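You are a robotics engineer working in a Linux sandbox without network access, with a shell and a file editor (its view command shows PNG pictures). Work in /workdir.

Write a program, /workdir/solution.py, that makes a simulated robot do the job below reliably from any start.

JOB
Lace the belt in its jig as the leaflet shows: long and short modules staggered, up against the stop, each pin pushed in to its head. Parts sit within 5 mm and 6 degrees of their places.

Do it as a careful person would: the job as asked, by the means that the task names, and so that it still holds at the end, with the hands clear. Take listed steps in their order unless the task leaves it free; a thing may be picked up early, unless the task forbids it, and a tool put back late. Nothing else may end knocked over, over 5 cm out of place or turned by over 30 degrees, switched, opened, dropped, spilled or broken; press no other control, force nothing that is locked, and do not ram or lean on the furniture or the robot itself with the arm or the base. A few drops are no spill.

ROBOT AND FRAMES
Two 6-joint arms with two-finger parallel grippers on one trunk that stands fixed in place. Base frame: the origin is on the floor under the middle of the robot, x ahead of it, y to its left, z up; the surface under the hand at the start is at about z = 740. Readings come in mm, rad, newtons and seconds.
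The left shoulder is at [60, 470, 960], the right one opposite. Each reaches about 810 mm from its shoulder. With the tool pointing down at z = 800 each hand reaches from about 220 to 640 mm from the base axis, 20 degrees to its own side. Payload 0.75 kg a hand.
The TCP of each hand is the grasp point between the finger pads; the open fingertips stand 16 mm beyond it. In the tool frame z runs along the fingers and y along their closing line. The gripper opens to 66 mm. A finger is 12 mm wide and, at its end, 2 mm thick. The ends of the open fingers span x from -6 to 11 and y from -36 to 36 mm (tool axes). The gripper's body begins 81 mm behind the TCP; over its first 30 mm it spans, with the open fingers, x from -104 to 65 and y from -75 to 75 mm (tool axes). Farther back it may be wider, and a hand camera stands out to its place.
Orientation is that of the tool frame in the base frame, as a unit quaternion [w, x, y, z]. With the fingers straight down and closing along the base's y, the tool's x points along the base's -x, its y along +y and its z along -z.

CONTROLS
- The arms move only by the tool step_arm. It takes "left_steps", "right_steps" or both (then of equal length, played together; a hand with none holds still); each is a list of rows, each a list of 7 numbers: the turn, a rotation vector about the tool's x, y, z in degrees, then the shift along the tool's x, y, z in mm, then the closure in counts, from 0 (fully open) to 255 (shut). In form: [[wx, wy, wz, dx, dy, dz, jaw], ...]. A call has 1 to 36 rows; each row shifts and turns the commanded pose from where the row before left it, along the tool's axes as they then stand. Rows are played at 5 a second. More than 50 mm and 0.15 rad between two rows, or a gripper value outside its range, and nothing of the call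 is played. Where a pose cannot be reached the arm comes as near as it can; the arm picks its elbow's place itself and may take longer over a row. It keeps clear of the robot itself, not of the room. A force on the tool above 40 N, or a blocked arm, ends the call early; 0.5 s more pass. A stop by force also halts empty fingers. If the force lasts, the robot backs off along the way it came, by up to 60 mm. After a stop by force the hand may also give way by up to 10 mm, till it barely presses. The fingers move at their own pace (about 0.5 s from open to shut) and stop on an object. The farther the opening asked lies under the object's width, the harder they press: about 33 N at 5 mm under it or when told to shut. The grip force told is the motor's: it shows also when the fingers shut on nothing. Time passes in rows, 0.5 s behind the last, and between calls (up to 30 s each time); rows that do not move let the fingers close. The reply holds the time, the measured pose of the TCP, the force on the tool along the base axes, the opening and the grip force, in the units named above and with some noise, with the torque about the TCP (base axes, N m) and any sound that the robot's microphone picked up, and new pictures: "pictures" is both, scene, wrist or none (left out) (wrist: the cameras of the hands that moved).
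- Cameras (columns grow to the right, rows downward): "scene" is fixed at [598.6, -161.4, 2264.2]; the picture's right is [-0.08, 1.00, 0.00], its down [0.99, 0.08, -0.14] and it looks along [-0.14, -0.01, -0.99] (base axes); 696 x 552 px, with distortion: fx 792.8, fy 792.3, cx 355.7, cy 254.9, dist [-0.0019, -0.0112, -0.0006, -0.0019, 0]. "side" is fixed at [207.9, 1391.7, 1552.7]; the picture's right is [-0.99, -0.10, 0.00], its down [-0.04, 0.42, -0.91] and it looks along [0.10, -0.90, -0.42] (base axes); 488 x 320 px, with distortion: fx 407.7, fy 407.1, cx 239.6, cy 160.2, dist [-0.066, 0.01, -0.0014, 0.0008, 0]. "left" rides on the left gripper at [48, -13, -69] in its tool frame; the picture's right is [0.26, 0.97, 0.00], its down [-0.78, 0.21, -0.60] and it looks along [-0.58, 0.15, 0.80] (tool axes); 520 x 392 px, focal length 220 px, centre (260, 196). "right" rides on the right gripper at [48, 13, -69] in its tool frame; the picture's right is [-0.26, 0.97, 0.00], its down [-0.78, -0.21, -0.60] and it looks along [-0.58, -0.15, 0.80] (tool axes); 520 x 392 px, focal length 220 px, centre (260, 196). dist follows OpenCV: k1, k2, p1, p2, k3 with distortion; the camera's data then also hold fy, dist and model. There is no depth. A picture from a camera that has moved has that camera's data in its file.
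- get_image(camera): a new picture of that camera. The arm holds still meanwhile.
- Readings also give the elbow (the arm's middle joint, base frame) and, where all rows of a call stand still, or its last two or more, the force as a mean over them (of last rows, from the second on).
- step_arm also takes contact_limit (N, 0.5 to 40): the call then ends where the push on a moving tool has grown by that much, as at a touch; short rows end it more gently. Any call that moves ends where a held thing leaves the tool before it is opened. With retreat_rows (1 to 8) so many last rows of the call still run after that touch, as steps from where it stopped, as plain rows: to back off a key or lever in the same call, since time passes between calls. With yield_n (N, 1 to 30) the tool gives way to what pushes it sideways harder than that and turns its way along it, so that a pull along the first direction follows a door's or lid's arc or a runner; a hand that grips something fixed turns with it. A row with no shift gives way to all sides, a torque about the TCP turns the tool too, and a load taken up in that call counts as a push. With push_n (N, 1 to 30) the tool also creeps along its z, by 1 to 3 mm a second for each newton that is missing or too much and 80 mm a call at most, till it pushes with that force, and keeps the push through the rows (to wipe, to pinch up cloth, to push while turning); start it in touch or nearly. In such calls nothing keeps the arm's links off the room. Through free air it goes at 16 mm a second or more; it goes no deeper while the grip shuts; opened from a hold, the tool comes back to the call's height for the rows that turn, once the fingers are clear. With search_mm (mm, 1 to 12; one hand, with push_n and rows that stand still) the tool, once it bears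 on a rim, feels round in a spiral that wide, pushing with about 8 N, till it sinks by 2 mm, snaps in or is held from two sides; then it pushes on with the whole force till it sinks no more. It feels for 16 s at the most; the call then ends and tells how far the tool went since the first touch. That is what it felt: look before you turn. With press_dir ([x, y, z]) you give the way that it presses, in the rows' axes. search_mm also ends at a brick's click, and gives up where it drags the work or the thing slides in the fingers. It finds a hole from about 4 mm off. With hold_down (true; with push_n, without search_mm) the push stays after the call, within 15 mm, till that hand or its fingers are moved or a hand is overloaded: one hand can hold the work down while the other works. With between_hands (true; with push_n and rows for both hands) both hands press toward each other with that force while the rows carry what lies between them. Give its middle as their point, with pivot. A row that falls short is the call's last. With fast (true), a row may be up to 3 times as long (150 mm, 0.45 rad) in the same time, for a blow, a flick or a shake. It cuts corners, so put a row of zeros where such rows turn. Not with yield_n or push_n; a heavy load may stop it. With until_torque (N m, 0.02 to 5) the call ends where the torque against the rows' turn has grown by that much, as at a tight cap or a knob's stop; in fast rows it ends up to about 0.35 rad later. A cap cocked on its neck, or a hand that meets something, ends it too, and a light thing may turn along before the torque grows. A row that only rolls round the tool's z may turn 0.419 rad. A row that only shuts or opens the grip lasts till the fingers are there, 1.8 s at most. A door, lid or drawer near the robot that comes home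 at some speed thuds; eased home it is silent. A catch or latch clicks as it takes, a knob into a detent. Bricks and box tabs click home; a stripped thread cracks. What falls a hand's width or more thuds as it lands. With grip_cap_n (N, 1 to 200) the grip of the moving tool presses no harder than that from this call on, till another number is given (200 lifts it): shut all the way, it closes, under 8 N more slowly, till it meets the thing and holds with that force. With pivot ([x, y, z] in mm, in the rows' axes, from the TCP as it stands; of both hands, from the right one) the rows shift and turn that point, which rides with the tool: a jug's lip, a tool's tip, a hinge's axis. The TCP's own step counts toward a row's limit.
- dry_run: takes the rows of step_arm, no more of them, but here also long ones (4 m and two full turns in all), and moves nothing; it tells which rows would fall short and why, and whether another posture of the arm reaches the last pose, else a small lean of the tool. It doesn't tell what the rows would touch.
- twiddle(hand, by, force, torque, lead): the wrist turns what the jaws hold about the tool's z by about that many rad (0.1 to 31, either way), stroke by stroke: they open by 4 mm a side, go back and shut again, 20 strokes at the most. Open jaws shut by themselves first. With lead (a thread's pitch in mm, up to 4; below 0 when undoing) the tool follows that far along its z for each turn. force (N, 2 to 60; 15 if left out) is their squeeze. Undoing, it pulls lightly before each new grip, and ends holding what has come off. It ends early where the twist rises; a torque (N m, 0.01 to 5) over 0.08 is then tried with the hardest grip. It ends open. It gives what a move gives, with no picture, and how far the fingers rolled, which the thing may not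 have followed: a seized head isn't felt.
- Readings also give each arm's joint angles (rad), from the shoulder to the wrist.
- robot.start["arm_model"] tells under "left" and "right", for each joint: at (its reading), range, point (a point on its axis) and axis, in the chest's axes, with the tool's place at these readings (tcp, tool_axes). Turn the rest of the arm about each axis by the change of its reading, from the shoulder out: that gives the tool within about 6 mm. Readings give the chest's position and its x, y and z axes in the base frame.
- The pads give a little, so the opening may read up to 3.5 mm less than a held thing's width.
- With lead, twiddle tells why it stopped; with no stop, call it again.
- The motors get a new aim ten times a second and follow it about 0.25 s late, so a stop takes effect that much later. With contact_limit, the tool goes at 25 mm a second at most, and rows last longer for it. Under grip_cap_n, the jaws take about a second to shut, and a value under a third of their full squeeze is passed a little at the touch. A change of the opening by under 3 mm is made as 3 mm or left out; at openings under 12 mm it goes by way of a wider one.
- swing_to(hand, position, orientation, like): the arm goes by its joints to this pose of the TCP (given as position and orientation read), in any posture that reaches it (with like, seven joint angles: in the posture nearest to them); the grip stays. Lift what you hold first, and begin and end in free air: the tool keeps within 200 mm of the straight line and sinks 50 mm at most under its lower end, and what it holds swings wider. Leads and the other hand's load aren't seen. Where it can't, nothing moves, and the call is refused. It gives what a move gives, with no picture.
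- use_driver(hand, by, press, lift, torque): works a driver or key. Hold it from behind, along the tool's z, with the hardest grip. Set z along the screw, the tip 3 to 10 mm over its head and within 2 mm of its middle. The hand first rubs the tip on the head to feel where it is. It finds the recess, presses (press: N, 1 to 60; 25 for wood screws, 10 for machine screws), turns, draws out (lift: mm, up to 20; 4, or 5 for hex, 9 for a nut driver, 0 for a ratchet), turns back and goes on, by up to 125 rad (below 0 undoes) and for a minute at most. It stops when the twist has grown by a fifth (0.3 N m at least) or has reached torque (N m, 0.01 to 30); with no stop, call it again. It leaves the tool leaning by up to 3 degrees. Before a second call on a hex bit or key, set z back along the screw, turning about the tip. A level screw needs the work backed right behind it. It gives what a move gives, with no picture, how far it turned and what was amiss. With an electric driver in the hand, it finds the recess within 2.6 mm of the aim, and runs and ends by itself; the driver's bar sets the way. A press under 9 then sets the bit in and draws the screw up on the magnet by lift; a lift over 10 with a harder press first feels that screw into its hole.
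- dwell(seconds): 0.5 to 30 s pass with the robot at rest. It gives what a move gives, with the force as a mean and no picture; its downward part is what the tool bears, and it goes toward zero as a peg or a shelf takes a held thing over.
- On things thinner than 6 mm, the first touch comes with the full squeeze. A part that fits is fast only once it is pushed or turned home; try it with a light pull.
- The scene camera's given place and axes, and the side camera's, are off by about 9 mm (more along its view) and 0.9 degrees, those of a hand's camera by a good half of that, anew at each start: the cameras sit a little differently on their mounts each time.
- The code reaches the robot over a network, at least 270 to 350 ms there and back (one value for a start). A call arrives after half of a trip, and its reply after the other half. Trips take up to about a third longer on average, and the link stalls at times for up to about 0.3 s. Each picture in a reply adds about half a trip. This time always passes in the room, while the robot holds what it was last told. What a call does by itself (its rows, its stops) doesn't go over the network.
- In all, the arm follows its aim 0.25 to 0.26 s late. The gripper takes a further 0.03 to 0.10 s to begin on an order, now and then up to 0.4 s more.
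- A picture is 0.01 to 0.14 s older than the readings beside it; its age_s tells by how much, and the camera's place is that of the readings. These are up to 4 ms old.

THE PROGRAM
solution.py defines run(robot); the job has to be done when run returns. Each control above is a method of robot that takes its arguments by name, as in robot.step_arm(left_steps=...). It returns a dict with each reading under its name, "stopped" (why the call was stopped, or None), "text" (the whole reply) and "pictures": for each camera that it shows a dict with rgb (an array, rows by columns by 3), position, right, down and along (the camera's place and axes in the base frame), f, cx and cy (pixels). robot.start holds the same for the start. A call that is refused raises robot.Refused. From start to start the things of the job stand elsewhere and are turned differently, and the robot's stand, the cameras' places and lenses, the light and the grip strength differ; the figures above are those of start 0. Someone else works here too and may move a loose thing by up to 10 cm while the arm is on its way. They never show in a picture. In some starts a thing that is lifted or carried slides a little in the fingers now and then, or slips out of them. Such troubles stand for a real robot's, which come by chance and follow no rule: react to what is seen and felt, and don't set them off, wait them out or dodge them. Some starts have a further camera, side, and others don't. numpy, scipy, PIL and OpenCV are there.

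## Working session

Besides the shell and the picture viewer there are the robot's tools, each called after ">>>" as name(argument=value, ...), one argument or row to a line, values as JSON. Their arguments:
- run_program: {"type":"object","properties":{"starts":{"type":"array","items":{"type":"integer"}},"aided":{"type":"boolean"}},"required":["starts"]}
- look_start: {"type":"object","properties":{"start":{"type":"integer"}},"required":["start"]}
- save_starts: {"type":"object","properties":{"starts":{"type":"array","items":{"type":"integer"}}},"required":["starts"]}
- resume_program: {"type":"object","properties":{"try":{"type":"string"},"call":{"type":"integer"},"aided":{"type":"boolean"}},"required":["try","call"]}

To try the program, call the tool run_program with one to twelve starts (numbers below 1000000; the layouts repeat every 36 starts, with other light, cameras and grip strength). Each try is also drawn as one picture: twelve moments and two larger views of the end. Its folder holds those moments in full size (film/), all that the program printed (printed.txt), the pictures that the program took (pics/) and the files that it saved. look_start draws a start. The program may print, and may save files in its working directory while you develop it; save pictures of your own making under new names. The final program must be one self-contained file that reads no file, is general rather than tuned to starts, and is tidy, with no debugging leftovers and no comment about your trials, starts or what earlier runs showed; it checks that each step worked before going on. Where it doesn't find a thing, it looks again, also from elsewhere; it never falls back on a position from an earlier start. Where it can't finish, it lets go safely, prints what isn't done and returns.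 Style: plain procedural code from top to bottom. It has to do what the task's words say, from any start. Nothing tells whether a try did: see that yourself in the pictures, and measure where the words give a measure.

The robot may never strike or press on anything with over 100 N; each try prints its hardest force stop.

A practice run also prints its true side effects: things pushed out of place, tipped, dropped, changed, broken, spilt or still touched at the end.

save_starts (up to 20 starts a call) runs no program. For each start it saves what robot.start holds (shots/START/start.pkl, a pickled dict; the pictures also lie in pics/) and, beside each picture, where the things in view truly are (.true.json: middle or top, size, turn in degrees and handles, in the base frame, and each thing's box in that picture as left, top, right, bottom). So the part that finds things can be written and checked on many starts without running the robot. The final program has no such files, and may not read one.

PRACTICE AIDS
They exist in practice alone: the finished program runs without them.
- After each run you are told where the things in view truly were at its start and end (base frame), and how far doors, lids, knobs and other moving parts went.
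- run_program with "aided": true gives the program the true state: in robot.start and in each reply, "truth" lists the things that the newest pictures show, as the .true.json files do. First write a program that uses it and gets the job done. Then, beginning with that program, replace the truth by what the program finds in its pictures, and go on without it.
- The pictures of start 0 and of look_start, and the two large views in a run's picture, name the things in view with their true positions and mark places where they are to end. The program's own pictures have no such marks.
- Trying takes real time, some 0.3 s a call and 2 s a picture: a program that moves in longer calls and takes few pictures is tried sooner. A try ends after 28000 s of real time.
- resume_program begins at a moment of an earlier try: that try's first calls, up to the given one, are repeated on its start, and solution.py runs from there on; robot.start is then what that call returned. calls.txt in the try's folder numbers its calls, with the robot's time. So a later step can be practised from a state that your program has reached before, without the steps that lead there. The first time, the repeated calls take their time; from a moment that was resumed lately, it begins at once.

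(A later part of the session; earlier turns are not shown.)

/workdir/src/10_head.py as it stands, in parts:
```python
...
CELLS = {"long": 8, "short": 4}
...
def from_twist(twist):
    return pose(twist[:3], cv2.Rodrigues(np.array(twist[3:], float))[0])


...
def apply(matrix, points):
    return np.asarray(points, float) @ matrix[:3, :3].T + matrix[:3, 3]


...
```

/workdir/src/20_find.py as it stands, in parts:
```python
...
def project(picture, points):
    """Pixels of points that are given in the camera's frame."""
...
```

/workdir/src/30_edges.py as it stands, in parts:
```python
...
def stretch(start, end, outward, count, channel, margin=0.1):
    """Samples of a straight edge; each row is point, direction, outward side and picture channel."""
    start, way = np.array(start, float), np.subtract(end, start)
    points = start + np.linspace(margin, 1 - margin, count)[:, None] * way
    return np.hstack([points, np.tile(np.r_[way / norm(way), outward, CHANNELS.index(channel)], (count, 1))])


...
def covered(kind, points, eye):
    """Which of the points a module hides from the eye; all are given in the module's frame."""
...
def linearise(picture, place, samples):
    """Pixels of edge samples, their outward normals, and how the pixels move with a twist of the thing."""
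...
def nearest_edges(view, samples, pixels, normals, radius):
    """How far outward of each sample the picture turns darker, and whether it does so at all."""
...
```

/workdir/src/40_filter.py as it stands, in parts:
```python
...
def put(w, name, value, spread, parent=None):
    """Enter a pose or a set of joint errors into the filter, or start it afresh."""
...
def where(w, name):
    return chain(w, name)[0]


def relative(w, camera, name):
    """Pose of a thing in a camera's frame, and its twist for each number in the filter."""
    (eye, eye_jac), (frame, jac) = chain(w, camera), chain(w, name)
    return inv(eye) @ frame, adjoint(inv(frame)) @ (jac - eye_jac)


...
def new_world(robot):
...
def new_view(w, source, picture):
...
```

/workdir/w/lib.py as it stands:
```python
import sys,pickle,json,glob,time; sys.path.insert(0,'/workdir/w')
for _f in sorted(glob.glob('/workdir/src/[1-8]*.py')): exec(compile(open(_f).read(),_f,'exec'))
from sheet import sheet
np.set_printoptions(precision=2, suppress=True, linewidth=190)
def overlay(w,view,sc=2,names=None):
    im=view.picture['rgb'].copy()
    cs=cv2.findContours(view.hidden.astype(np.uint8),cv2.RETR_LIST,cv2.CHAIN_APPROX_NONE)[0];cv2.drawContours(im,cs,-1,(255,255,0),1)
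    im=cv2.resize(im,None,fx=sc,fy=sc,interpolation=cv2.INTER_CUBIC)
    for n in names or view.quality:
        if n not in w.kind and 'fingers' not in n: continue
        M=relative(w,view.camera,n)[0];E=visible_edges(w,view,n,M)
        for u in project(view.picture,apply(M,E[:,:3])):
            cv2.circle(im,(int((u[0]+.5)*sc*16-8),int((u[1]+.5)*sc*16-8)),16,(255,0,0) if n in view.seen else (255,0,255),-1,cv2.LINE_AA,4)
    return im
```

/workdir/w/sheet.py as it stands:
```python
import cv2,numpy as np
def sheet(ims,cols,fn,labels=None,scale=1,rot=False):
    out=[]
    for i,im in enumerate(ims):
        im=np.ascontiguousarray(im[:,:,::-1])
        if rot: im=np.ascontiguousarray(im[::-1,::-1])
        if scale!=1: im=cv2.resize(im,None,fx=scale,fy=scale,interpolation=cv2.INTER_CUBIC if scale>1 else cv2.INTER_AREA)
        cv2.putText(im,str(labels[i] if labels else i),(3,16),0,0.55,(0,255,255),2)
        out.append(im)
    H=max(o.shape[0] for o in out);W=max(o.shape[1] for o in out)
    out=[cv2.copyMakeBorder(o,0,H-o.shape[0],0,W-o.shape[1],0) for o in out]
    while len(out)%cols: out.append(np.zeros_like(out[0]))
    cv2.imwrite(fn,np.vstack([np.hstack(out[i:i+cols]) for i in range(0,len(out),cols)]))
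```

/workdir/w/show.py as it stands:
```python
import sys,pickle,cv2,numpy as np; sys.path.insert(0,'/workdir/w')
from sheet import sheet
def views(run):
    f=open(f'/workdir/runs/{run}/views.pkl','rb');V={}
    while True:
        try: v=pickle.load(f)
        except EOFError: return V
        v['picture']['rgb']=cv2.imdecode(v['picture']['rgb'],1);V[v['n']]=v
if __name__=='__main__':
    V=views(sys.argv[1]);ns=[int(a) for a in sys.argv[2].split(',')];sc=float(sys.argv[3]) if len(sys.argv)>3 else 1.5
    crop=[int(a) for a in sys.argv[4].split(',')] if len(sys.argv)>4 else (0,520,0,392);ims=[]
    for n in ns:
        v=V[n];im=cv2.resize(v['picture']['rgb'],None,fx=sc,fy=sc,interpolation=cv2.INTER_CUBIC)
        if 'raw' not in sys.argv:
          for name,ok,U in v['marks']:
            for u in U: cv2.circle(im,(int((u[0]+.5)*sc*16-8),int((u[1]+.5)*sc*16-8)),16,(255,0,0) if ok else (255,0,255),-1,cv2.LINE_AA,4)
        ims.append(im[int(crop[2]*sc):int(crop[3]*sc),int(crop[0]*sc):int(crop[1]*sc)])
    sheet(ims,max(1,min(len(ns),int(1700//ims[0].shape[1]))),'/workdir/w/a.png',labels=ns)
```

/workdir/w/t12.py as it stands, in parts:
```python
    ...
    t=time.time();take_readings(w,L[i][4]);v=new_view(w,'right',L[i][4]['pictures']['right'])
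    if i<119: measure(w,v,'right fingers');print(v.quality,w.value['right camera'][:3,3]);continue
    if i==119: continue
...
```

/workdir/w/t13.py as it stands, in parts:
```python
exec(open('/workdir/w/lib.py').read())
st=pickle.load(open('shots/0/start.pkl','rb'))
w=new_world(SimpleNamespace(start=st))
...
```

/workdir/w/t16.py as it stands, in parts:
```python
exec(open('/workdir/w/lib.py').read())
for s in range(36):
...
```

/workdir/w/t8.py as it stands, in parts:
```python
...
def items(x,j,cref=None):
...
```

View /workdir/w/a.png

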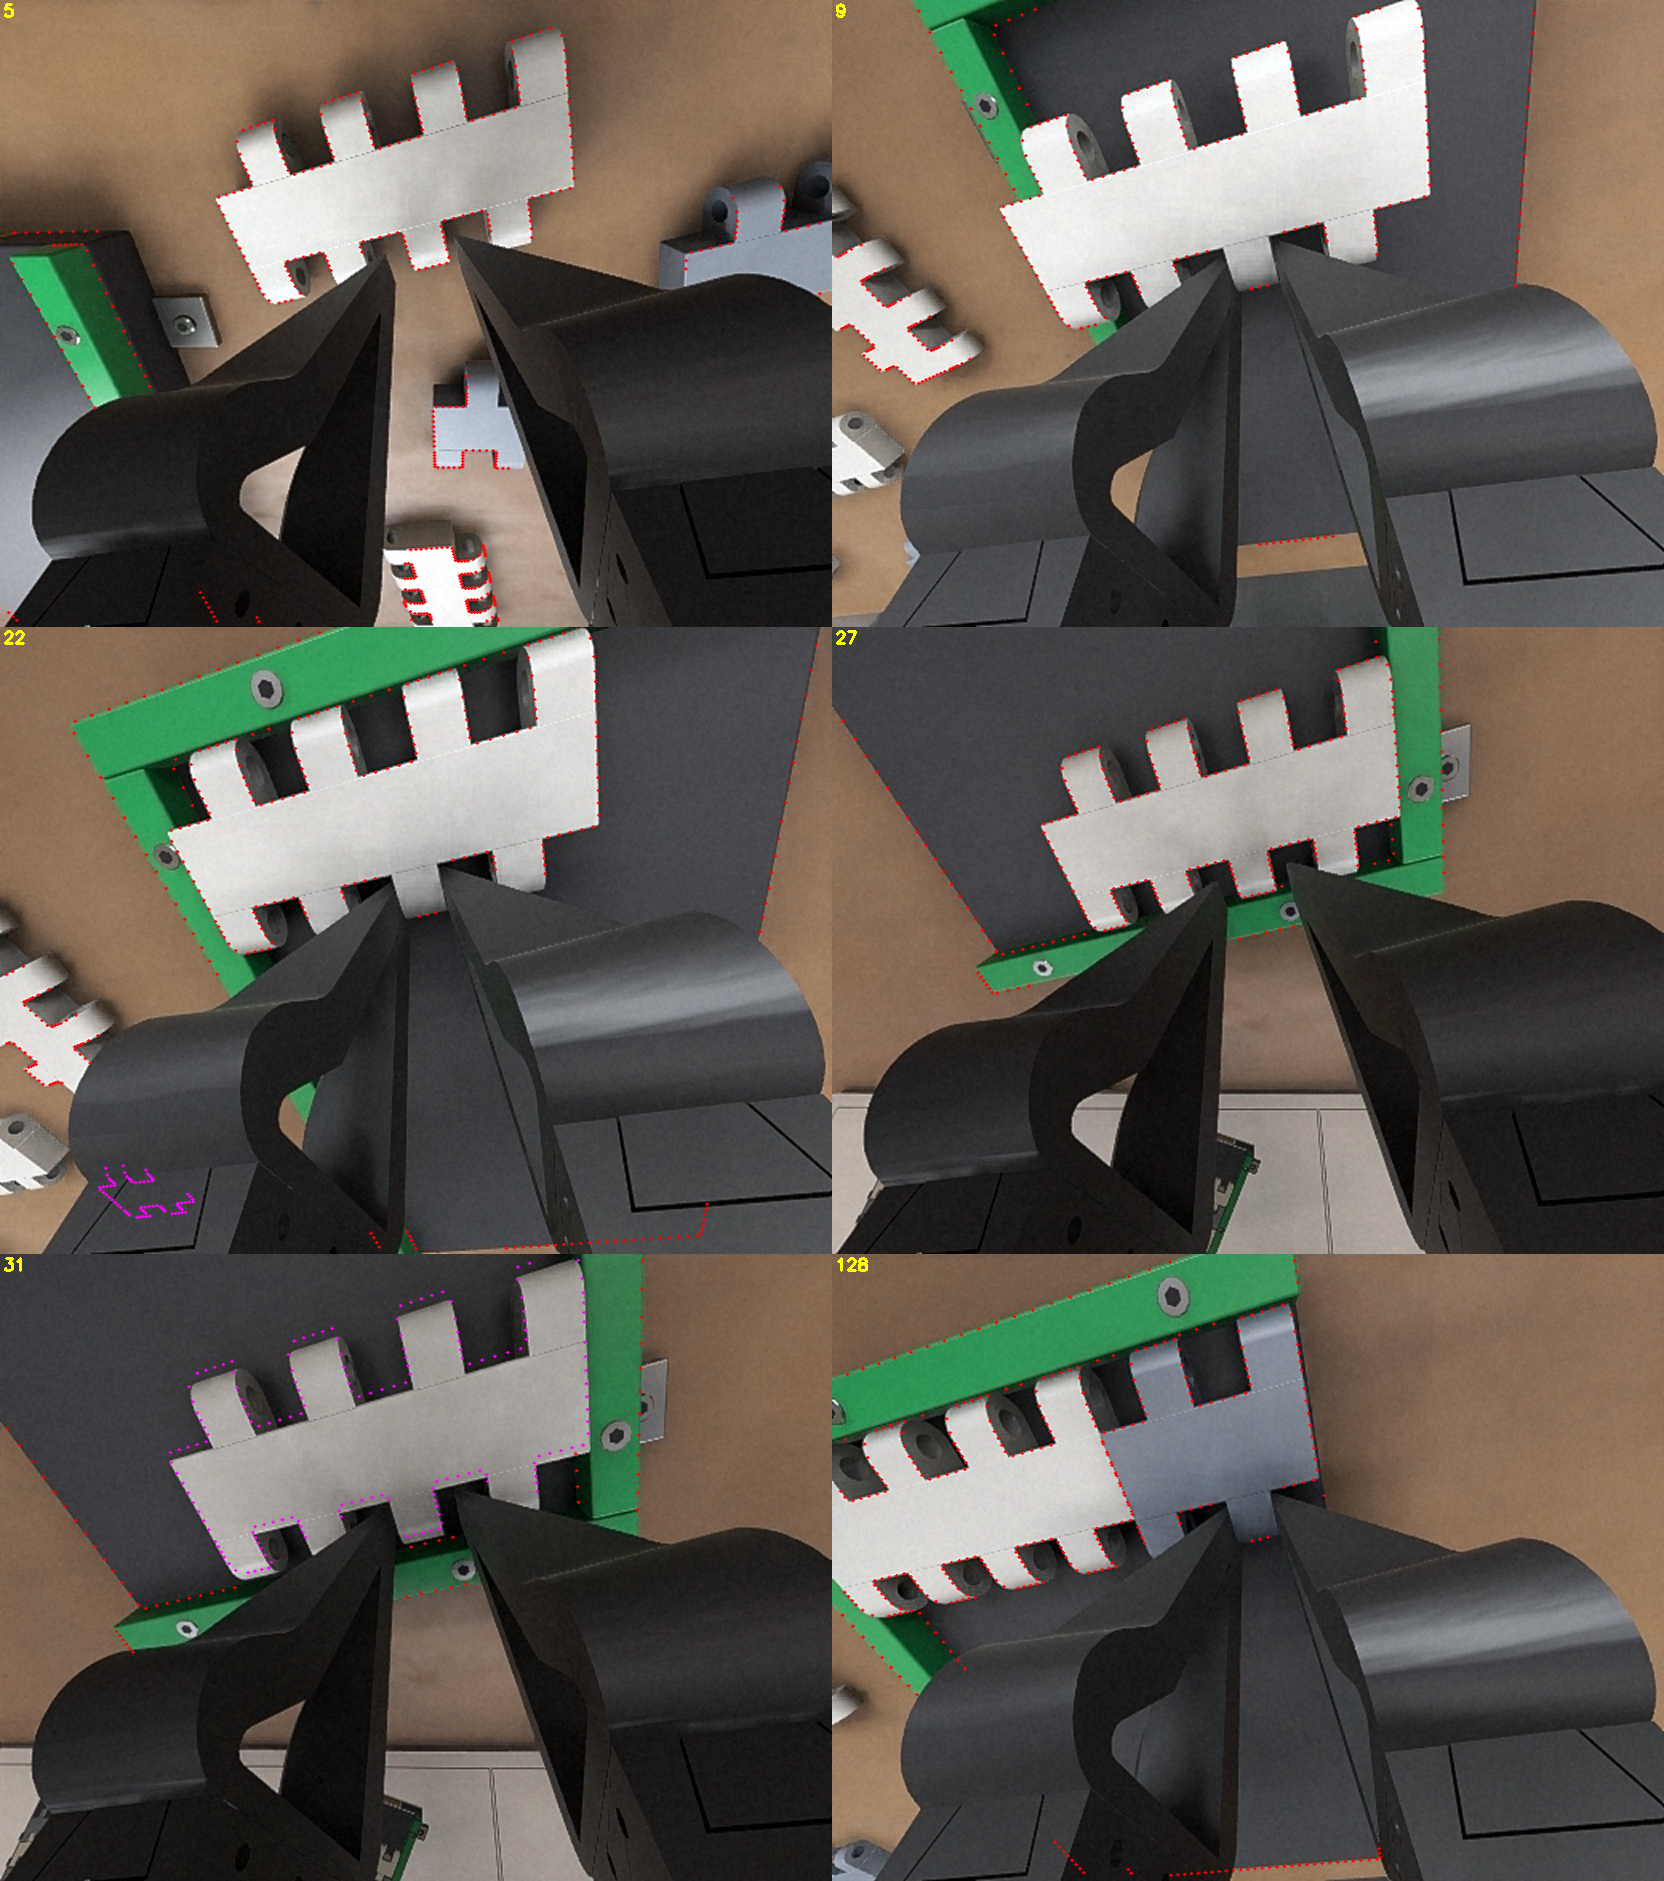

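```bash
cd /workdir; cat > w/t17.py <<'E'
exec(open('/workdir/w/lib.py').read())
from show import views
from scipy.optimize import least_squares
V=views('009_start0');st=pickle.load(open('shots/0/start.pkl','rb'));w=new_world(SimpleNamespace(start=st))
def load(v):
    for k,x in v['value'].items(): put(w,k,x,np.zeros(6),v['parent'][k])
    w.kind=v['kind'];w.arm[v['hand']].joints=v['joints']
def edges(g,eye):
    wr,ws,h,W,L,H,Ws=g;E=[];lab=[]
    for i,(a,b,f,ch) in enumerate([((0,0),(0,-L),(1,0),'fence'),((-wr,ws),(-wr,-L),(-1,0),'fence'),((0,0),(Ws,0),(0,-1),'fence'),((-wr,ws),(Ws,ws),(0,1),'fence'),((Ws,0),(Ws,ws),(1,0),'fence'),((-wr,-L),(0,-L),(0,-1),'fence'),((W,0),(W,-L),(1,0),'plate'),((0,-L),(W,-L),(0,-1),'plate')]):
        lo,hi=(0,h) if ch=='fence' else(-H,0);n=[50,50,30,30,5,5,50,30][i]
        E.append(stretch((*a,hi),(*b,hi),(*f,0),n,ch,.03 if n>9 else .2));lab+=[(i,0)]*n
        E.append(stretch((*a,lo),(*b,lo),(0,0,-1),n,ch,.03 if n>9 else .2));lab+=[(i,1)]*n
    return np.vstack(E),np.array(lab)
F=np.array([(1,0),(-1,0),(0,-1),(0,1),(1,0),(0,-1),(1,0),(0,-1)]);A=np.array([(0,0),(-10,0),(0,0),(0,10),(151,0),(0,-265),(151,0),(0,-265)])
ns=[1,2,9,10,12,25,26,27,28,29,33,34,35]+[n for n in V if n>40 and n%5==0];D=[]
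for n in ns:
    v=V[n];load(v);w.arm['right'].opening=66 if n<3 else 20;vw=new_view(w,'right',v['picture']);vw.hidden[300:]|=n>2;D.append([vw,relative(w,'right camera','jig')[0],{k:inv(where(w,k))@where(w,'jig') for k in w.kind if w.kind[k] in CELLS},dict(w.kind)])
g=np.array([10.3,11,12,151.2,265.2,18,151.2]);x=np.r_[g,np.zeros(6*len(D))]
for rad in(6,4,3,2,2):
    Q=[]
    for j,(vw,M,oth,kd) in enumerate(D):
        P=M@from_twist(x[7+6*j:13+6*j]);eye=inv(P)[:3,3];E,lab=edges(x[:7],eye);u,nn,_=linearise(vw.picture,P,E);d,ok=nearest_edges(vw,E,u,nn,rad)
        face=((eye[:2]-A[lab[:,0]])*F[lab[:,0]]).sum(1);ok&=np.where(lab[:,1]==0,face<0,face>25)
        ins=(u>3).all(1)&(u<(516,388)).all(1)&(apply(P,E[:,:3])[:,2]>25);ins[ins]=~vw.hidden[u[ins,1].astype(int),u[ins,0].astype(int)];ok&=ins
        for k,T in oth.items(): ok&=~covered(kd[k],apply(T,E[:,:3]),apply(T,eye))
        Q.append((u+d[:,None]*nn,nn,ok,lab))
    def fv(x,j):
        q,nn,ok,_=Q[j];return ((project(D[j][0].picture,apply(D[j][1]@from_twist(x[7+6*j:13+6*j]),edges(x[:7],None)[0][:,:3]))-q)*nn).sum(1)[ok]
    sig=np.r_[[20]*7,np.tile([3,3,.5,.004,.004,.01],len(D))];x0=np.r_[g,np.zeros(6*len(D))]
    for it in range(3):
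        H=np.diag(1/sig**2);b=(x-x0)/sig**2
        for j in range(len(D)):
            r0=fv(x,j);idx=list(range(7))+list(range(7+6*j,13+6*j));J=np.zeros((len(r0),13))
            for a,k in enumerate(idx):
                xx=x.copy();xx[k]+=1e-5;J[:,a]=(fv(xx,j)-r0)/1e-5
            wt=1/(1+(r0/(rad/5))**2);H[np.ix_(idx,idx)]+=J.T@(J*wt[:,None]);b[idx]+=J.T@(wt*r0)
        x-=np.linalg.solve(H,b)
    print(x[:7])
R=np.concatenate([fv(x,j) for j in range(len(D))]);Lb=np.vstack([q[3][q[2]] for q in Q])
for i in range(8):
    for k in(0,1):
        m=(Lb==(i,k)).all(1)
        if m.any(): print(i,'top' if k==0 else 'bot',m.sum(),np.percentile(R[m],[15,50,85]))
print([ (n,x[7+6*j:10+6*j].round(1).tolist()) for j,n in enumerate(ns[:8])])
E
python w/t17.py; python w/show.py 009_start0 9,34,27,128 3 0,260,0,150
```

```text
[ 10.34   9.75  11.79 151.42 265.2   18.   151.67]
[ 10.41   8.96  11.76 151.41 265.38  18.   151.6 ]
[ 10.42   8.83  11.72 151.38 265.36  18.   151.58]
[ 10.41   8.94  11.73 151.37 265.29  18.   151.6 ]
[ 10.42   8.95  11.71 151.38 265.28  18.   151.6 ]
0 bot 150 [-0.74  0.03  0.46]
1 top 268 [-0.27  0.01  0.26]
1 bot 4 [-0.23  0.04  0.28]
2 bot 187 [-0.37  0.02  0.52]
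3 top 326 [-0.31  0.    0.29]
4 top 39 [-0.21  0.05  0.29]
5 top 5 [-0.1  -0.03  0.01]
6 top 344 [-0.26 -0.    0.27]
7 top 35 [-0.3   0.03  0.33]
[(1, [0.4, 0.1, 0.1]), (2, [0.3, 0.0, -0.0]), (9, [-0.1, -0.0, 0.2]), (10, [-0.3, -0.1, 0.2]), (12, [-0.2, 1.8, 0.1]), (25, [-0.0, 1.0, -0.2]), (26, [0.1, 1.0, -0.3]), (27, [-0.1, 2.3, -0.1])]
```

View /workdir/w/a.png

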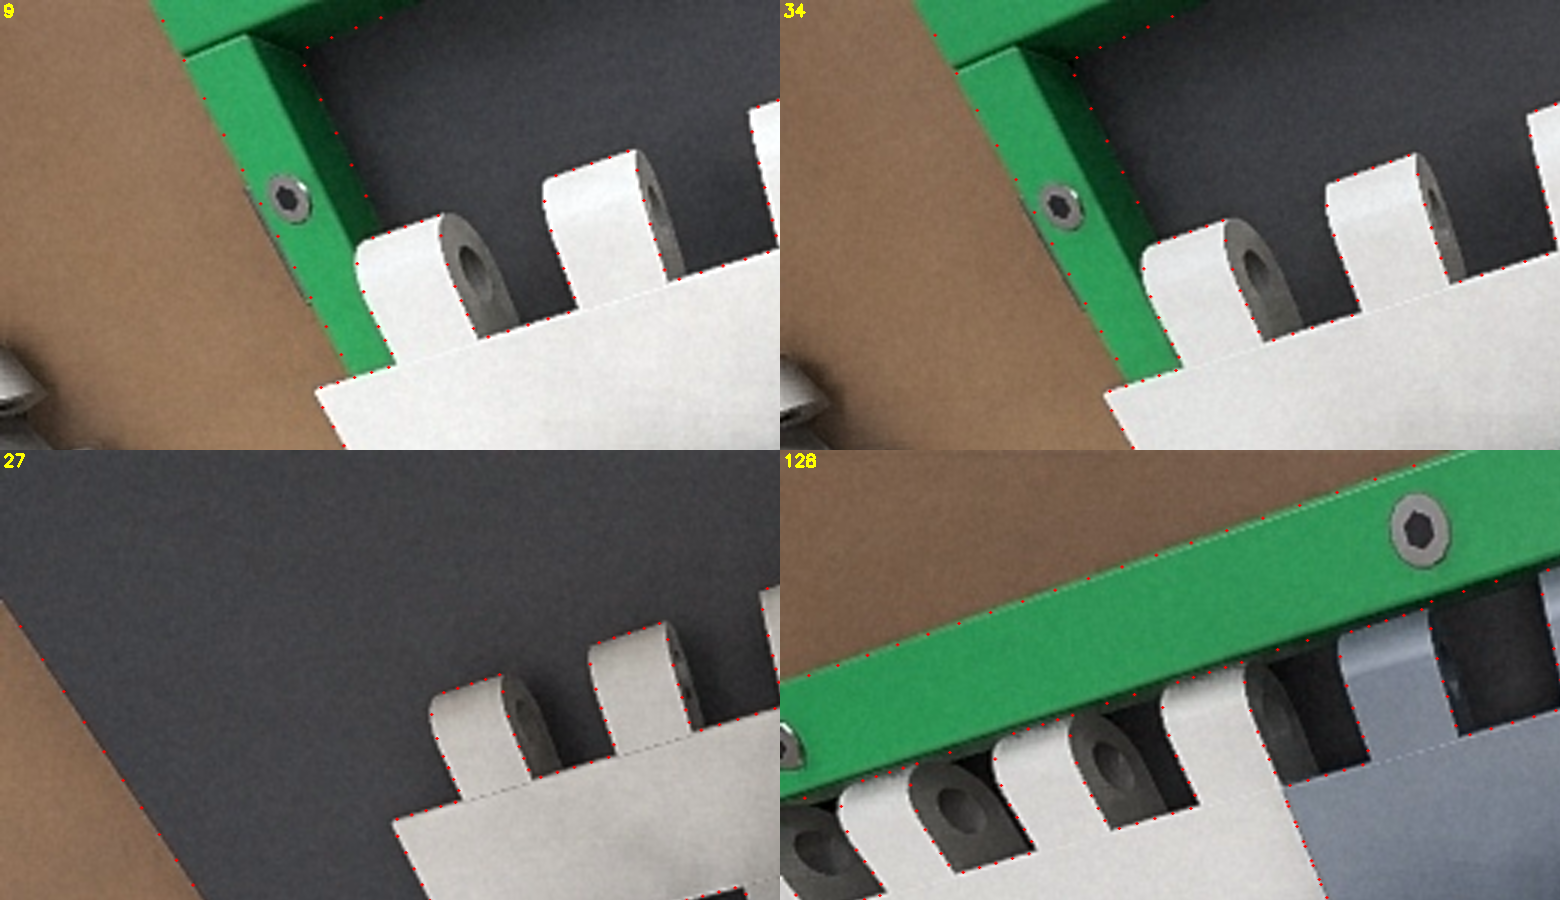

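```bash
cd /workdir && wc -l src/*.py && cat build.sh && cat src/10_head.py src/20_find.py
```

```text
   99 src/10_head.py
  113 src/20_find.py
  164 src/30_edges.py
  232 src/40_filter.py
  138 src/50_search.py
  170 src/60_move.py
  167 src/70_handle.py
  258 src/80_job.py
  141 src/90_dev.py
 1482 total
#!/bin/bash
# usage: build.sh final | build.sh 'DEV.stop=...; ...'
cd /workdir
if [ "$1" = final ]; then cat src/[1-8]*.py > solution.py; else cat src/[1-9]*.py | python -c "import sys; print(sys.stdin.read().replace('#OPTIONS', sys.argv[1]))" "$1" > solution.py; fi
python -m py_compile solution.py && wc -l solution.py
"""Lace a modular belt in its jig: five staggered rows against the stop, joined by four pins.

A Kalman filter fed with edges from the hand cameras keeps the places of all parts together with
the errors of the arms and cameras. Modules are pinched by one knuckle and slid into the row
before; pins are threaded in from the open side and pushed home with the shut fingers.
Lengths are in mm; poses are 4x4 matrices in the base frame.
"""
from itertools import product
from types import SimpleNamespace

import cv2
import numpy as np
from numpy.linalg import inv, norm
from scipy.ndimage import map_coordinates
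from scipy.spatial.transform import Rotation

TABLE = 740.0
BENCH = (150, 860, -960, 540)
HANDS = ("left", "right")
JOINTS = [0, 1, 3, 4, 5, 6]
ARM_LENGTH, HAND_LENGTH, ELBOW_OFFSET, FULL_OPENING = 606.0, 200.0, 0.196, 66.0

# Module frame: x along the hinges, y toward the stop, origin under the middle.
CELLS = {"long": 8, "short": 4}
CELL, KNUCKLE, BODY, HINGE, RADIUS, THICK = 12.5, 11.5, 11.4, 19.0, 7.0, 14.0
ROWS, PITCH, BELT_WIDTH = 5, 38.0, 150.0
# Jig frame: origin on the plate in the corner of rail and stop, x along the stop, y into the stop.
JIG_WIDTH, JIG_LENGTH, JIG_HEIGHT, FENCE_WIDTH, FENCE_HEIGHT = 151.2, 265.2, 18.0, 10.3, 12.0
# Pin frame: x from the point to the head, origin in the middle.
PIN_HALF, PIN_RADIUS, PIN_CONE, HEAD_RADIUS, HEAD_THICK, PIN_REST = 76.0, 3.0, 5.0, 5.0, 4.0, 18.8
# The fingers end at z = 16 of the tool frame; their tips span x = -3.1 to 6.7.
TIP_Z, TIP_BACK, TIP_FRONT = 16.0, -3.1, 6.7
PINCH_OPENING, CARRY_HEIGHT, PIN_TILT, PIN_REACH = 20.0, 46.0, 30.0, 50.0

# Friction of the joints in rad: the command's lead at rest, and the dead band to either side of it.
PLAY = [(0.0, 0.006), (-0.015, 0.011), (-0.010, 0.009), (0.0, 0.002), (0.0, 0.002), (0.0, 0.0065)]
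BEND_SPREAD = np.array([0.002, 0.003, 0.003, 0.005, 0.005, 0.005])

CHANNELS = ("module", "fence", "plate", "pin", "fingers")
EDGE_NOISE, GLOW_SPREAD, GOOD_FIT = 0.35, 0.2, 0.5
TABLE_COLOUR = np.array([170.0, 130.0, 100.0], np.float32)


class Trouble(Exception):
    """A step did not work and cannot be mended where it failed."""


# ---------------------------------------------------------------- poses

def pose(position=(0, 0, 0), rotation=np.eye(3)):
    matrix = np.eye(4)
    matrix[:3, :3], matrix[:3, 3] = rotation, position
    return matrix


def shift(x=0.0, y=0.0, z=0.0):
    return pose((x, y, z))


def turn(axis, degrees):
    return pose(rotation=Rotation.from_euler(axis, degrees, degrees=True).as_matrix())


def from_twist(twist):
    return pose(twist[:3], cv2.Rodrigues(np.array(twist[3:], float))[0])


def to_twist(matrix):
    return np.r_[matrix[:3, 3], Rotation.from_matrix(matrix[:3, :3]).as_rotvec()]


def adjoint(matrix):
    """Carries twists from a frame into the frame in which it is given."""
    result = np.kron(np.eye(2), matrix[:3, :3])
    result[:3, 3:] = np.cross(matrix[:3, 3], matrix[:3, :3].T).T
    return result


def amounts(x, y, z, about_x, about_y, about_z):
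    """A twist from three lengths and three angles in degrees."""
    return np.r_[x, y, z, np.radians([about_x, about_y, about_z])]


def apply(matrix, points):
    return np.asarray(points, float) @ matrix[:3, :3].T + matrix[:3, 3]


def heading(matrix):
    return np.degrees(np.arctan2(matrix[1, 0], matrix[0, 0]))


def lying(x, y, z, degrees):
    return shift(x, y, z) @ turn("z", degrees)


def wrap(degrees, period=360.0):
    return (degrees + period / 2) % period - period / 2


# ---------------------------------------------------------------- finding things in a picture

def stated_camera(picture):
    axes = np.array([picture["right"], picture["down"], picture["along"]]).T
    return pose(picture["position"], Rotation.from_matrix(axes).as_matrix())


def project(picture, points):
    """Pixels of points that are given in the camera's frame."""
    flat = points[..., :2] / np.maximum(points[..., 2:], 1.0)
    if picture.get("dist") is not None:
        k1, k2, p1, p2, k3 = picture["dist"]
        x, y = flat[..., 0], flat[..., 1]
        r2 = np.minimum(x * x + y * y, 2.0)
        gain = 1 + r2 * (k1 + r2 * (k2 + r2 * k3))
        flat = np.stack([x * gain + 2 * p1 * x * y + p2 * (r2 + 2 * x * x),
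                         y * gain + 2 * p2 * x * y + p1 * (r2 + 2 * y * y)], -1)
    return flat * [picture["f"], picture.get("fy", picture["f"])] + [picture["cx"] - 0.5, picture["cy"] - 0.5]


def balanced(rgb):
    """The picture with exposure and colour cast taken out, by the wood of the table."""
    image = cv2.GaussianBlur(rgb.astype(np.float32), (0, 0), 0.7)
    pixels = image[::3, ::3].reshape(-1, 3)
    red, green, blue = pixels.T
    wood = pixels[(red > 1.1 * green) & (red < 1.7 * green) & (green > 1.06 * blue) & (red > 45)]
    if len(wood) < 200:
        return image
    wood = wood[wood[:, 0] >= np.percentile(wood[:, 0], 35)]
    return image * (TABLE_COLOUR / np.median(wood, axis=0))


def contrast(image, channel):
    """A mix of colours in which such things are brighter than their surroundings."""
    weights = {"module": (-0.4, 0, 1), "fence": (-1, 1, 0), "plate": (-1, 0, 1), "pin": (-1, 0, 1), "fingers": (-1, 0, 0)}
    return image @ np.array(weights[channel], np.float32)


def outline(kind):
    """Rectangles (x0, x1, y0, y1) that make up a thing from above, and the height of that outline."""
    if kind == "jig":
        return [(-FENCE_WIDTH, 0, -JIG_LENGTH, 0), (-FENCE_WIDTH, JIG_WIDTH, 0, FENCE_WIDTH)], FENCE_HEIGHT - 2
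    if kind == "pin":
        return [(2 - PIN_HALF, PIN_HALF, -PIN_RADIUS, PIN_RADIUS),
                (PIN_HALF - HEAD_THICK, PIN_HALF, -HEAD_RADIUS, HEAD_RADIUS)], 0.0
    half = (CELLS[kind] * CELL - 1) / 2
    boxes = [(-half, half, -BODY, BODY)]
    for cell in range(CELLS[kind]):
        x, side = knuckle_x(kind, cell), 1 if cell % 2 else -1
        boxes.append((x - KNUCKLE / 2, x + KNUCKLE / 2, 0, side * (HINGE + RADIUS - 1)))
    return boxes, THICK


def knuckle_x(kind, cell):
    """Middle of a knuckle; even cells point away from the stop, odd ones toward it."""
    return (cell + 0.5 - CELLS[kind] / 2) * CELL


def stencil(kind, degrees, grid):
    """The turned outline as an image (rows along x), centred on the thing's origin."""
    corners = [apply(turn("z", degrees), [(a, c, 0), (b, c, 0), (b, d, 0), (a, d, 0)])[:, 1::-1]
               for a, b, c, d in outline(kind)[0]]
    half = int((np.abs(corners).max() + 10) / grid)
    size = 2 * half + 1
    image = np.zeros((4 * size, 4 * size), np.uint8)
    for corner in corners:
        cv2.fillConvexPoly(image, np.round((corner / grid + half) * 4 + 1.5).astype(np.int32), 255)
    return cv2.resize(image, (size, size), interpolation=cv2.INTER_AREA).astype(np.float32) / 255


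def detect(picture, camera, kind, level, region, hidden=None, grid=2.0):
    """Things of one kind that lie at a level within region (x0, x1, y0, y1): [(score, pose)], best first."""
    xs, ys = np.arange(region[0], region[1], grid), np.arange(region[2], region[3], grid)
    plane = np.stack([*np.meshgrid(xs, ys, indexing="ij"), np.full((len(xs), len(ys)), level + outline(kind)[1])], -1)
    points = apply(inv(camera), plane)
    pixels = project(picture, points).astype(np.float32)
    view = cv2.remap(balanced(picture["rgb"]), pixels, None, cv2.INTER_LINEAR)
    clear = np.ones(picture["rgb"].shape[:2], np.float32) if hidden is None else (~hidden).astype(np.float32)
    clear = cv2.remap(clear, pixels, None, cv2.INTER_NEAREST) * (points[..., 2] > 20).astype(np.float32)
    value = contrast(view, {"jig": "fence", "pin": "pin"}.get(kind, "module"))
    low, high = {"jig": (10, 60), "pin": (15, 90), "long": (35, 130), "short": (30, 90)}[kind]
    value = np.clip((value - low) / (high - low), 0, 1) * clear
    angles = {"jig": np.arange(-135, -44, 1.5), "pin": np.arange(-180, 180, 2.5)}.get(kind, np.arange(-180, 0, 5.0))
    best, best_angle = np.zeros_like(value), np.zeros_like(value)
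    for angle in angles:
        shape = stencil(kind, angle, grid)
        window = cv2.dilate((shape > 0.3).astype(np.float32), np.ones((int(14 / grid) | 1,) * 2, np.uint8))

        def total(image, weight):
            return cv2.filter2D(image, -1, weight, borderType=cv2.BORDER_CONSTANT)

        count, inside = total(clear, window) + 1e-3, total(clear, shape)
        plain, square = total(value, window), total(value * value, window)
        spread = np.maximum(square - plain * plain / count, 0) + 0.006 * window.sum()
        model = np.maximum(total(clear, shape * shape) - inside * inside / count, 0) + 1.0
        score = (total(value, shape) - plain * inside / count) / np.sqrt(spread * model)
        score *= np.clip(inside / shape.sum(), 0, 1) ** 0.4
        best_angle[score > best] = angle
        best = np.maximum(best, score)
    found = []
    while best.max() > 0.5 and len(found) < 12:
        i, j = np.unravel_index(best.argmax(), best.shape)
        place, score = lying(xs[i], ys[j], level, best_angle[i, j]), best[i, j]
        near = np.abs(apply(inv(place), plane)[..., :2])
        best[(near < {"jig": (999, 999), "pin": (110, 12), "long": (80, 34), "short": (36, 34)}[kind]).all(-1)] = 0
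        if kind in CELLS:
            body = (near < (CELLS[kind] * CELL / 2 - 5, 8)).all(-1) & (clear > 0)
            if not body.any() or (np.median(view[body][:, 1]) > 168) != (kind == "long"):
                continue
        found.append((float(score), place))
    return found
```

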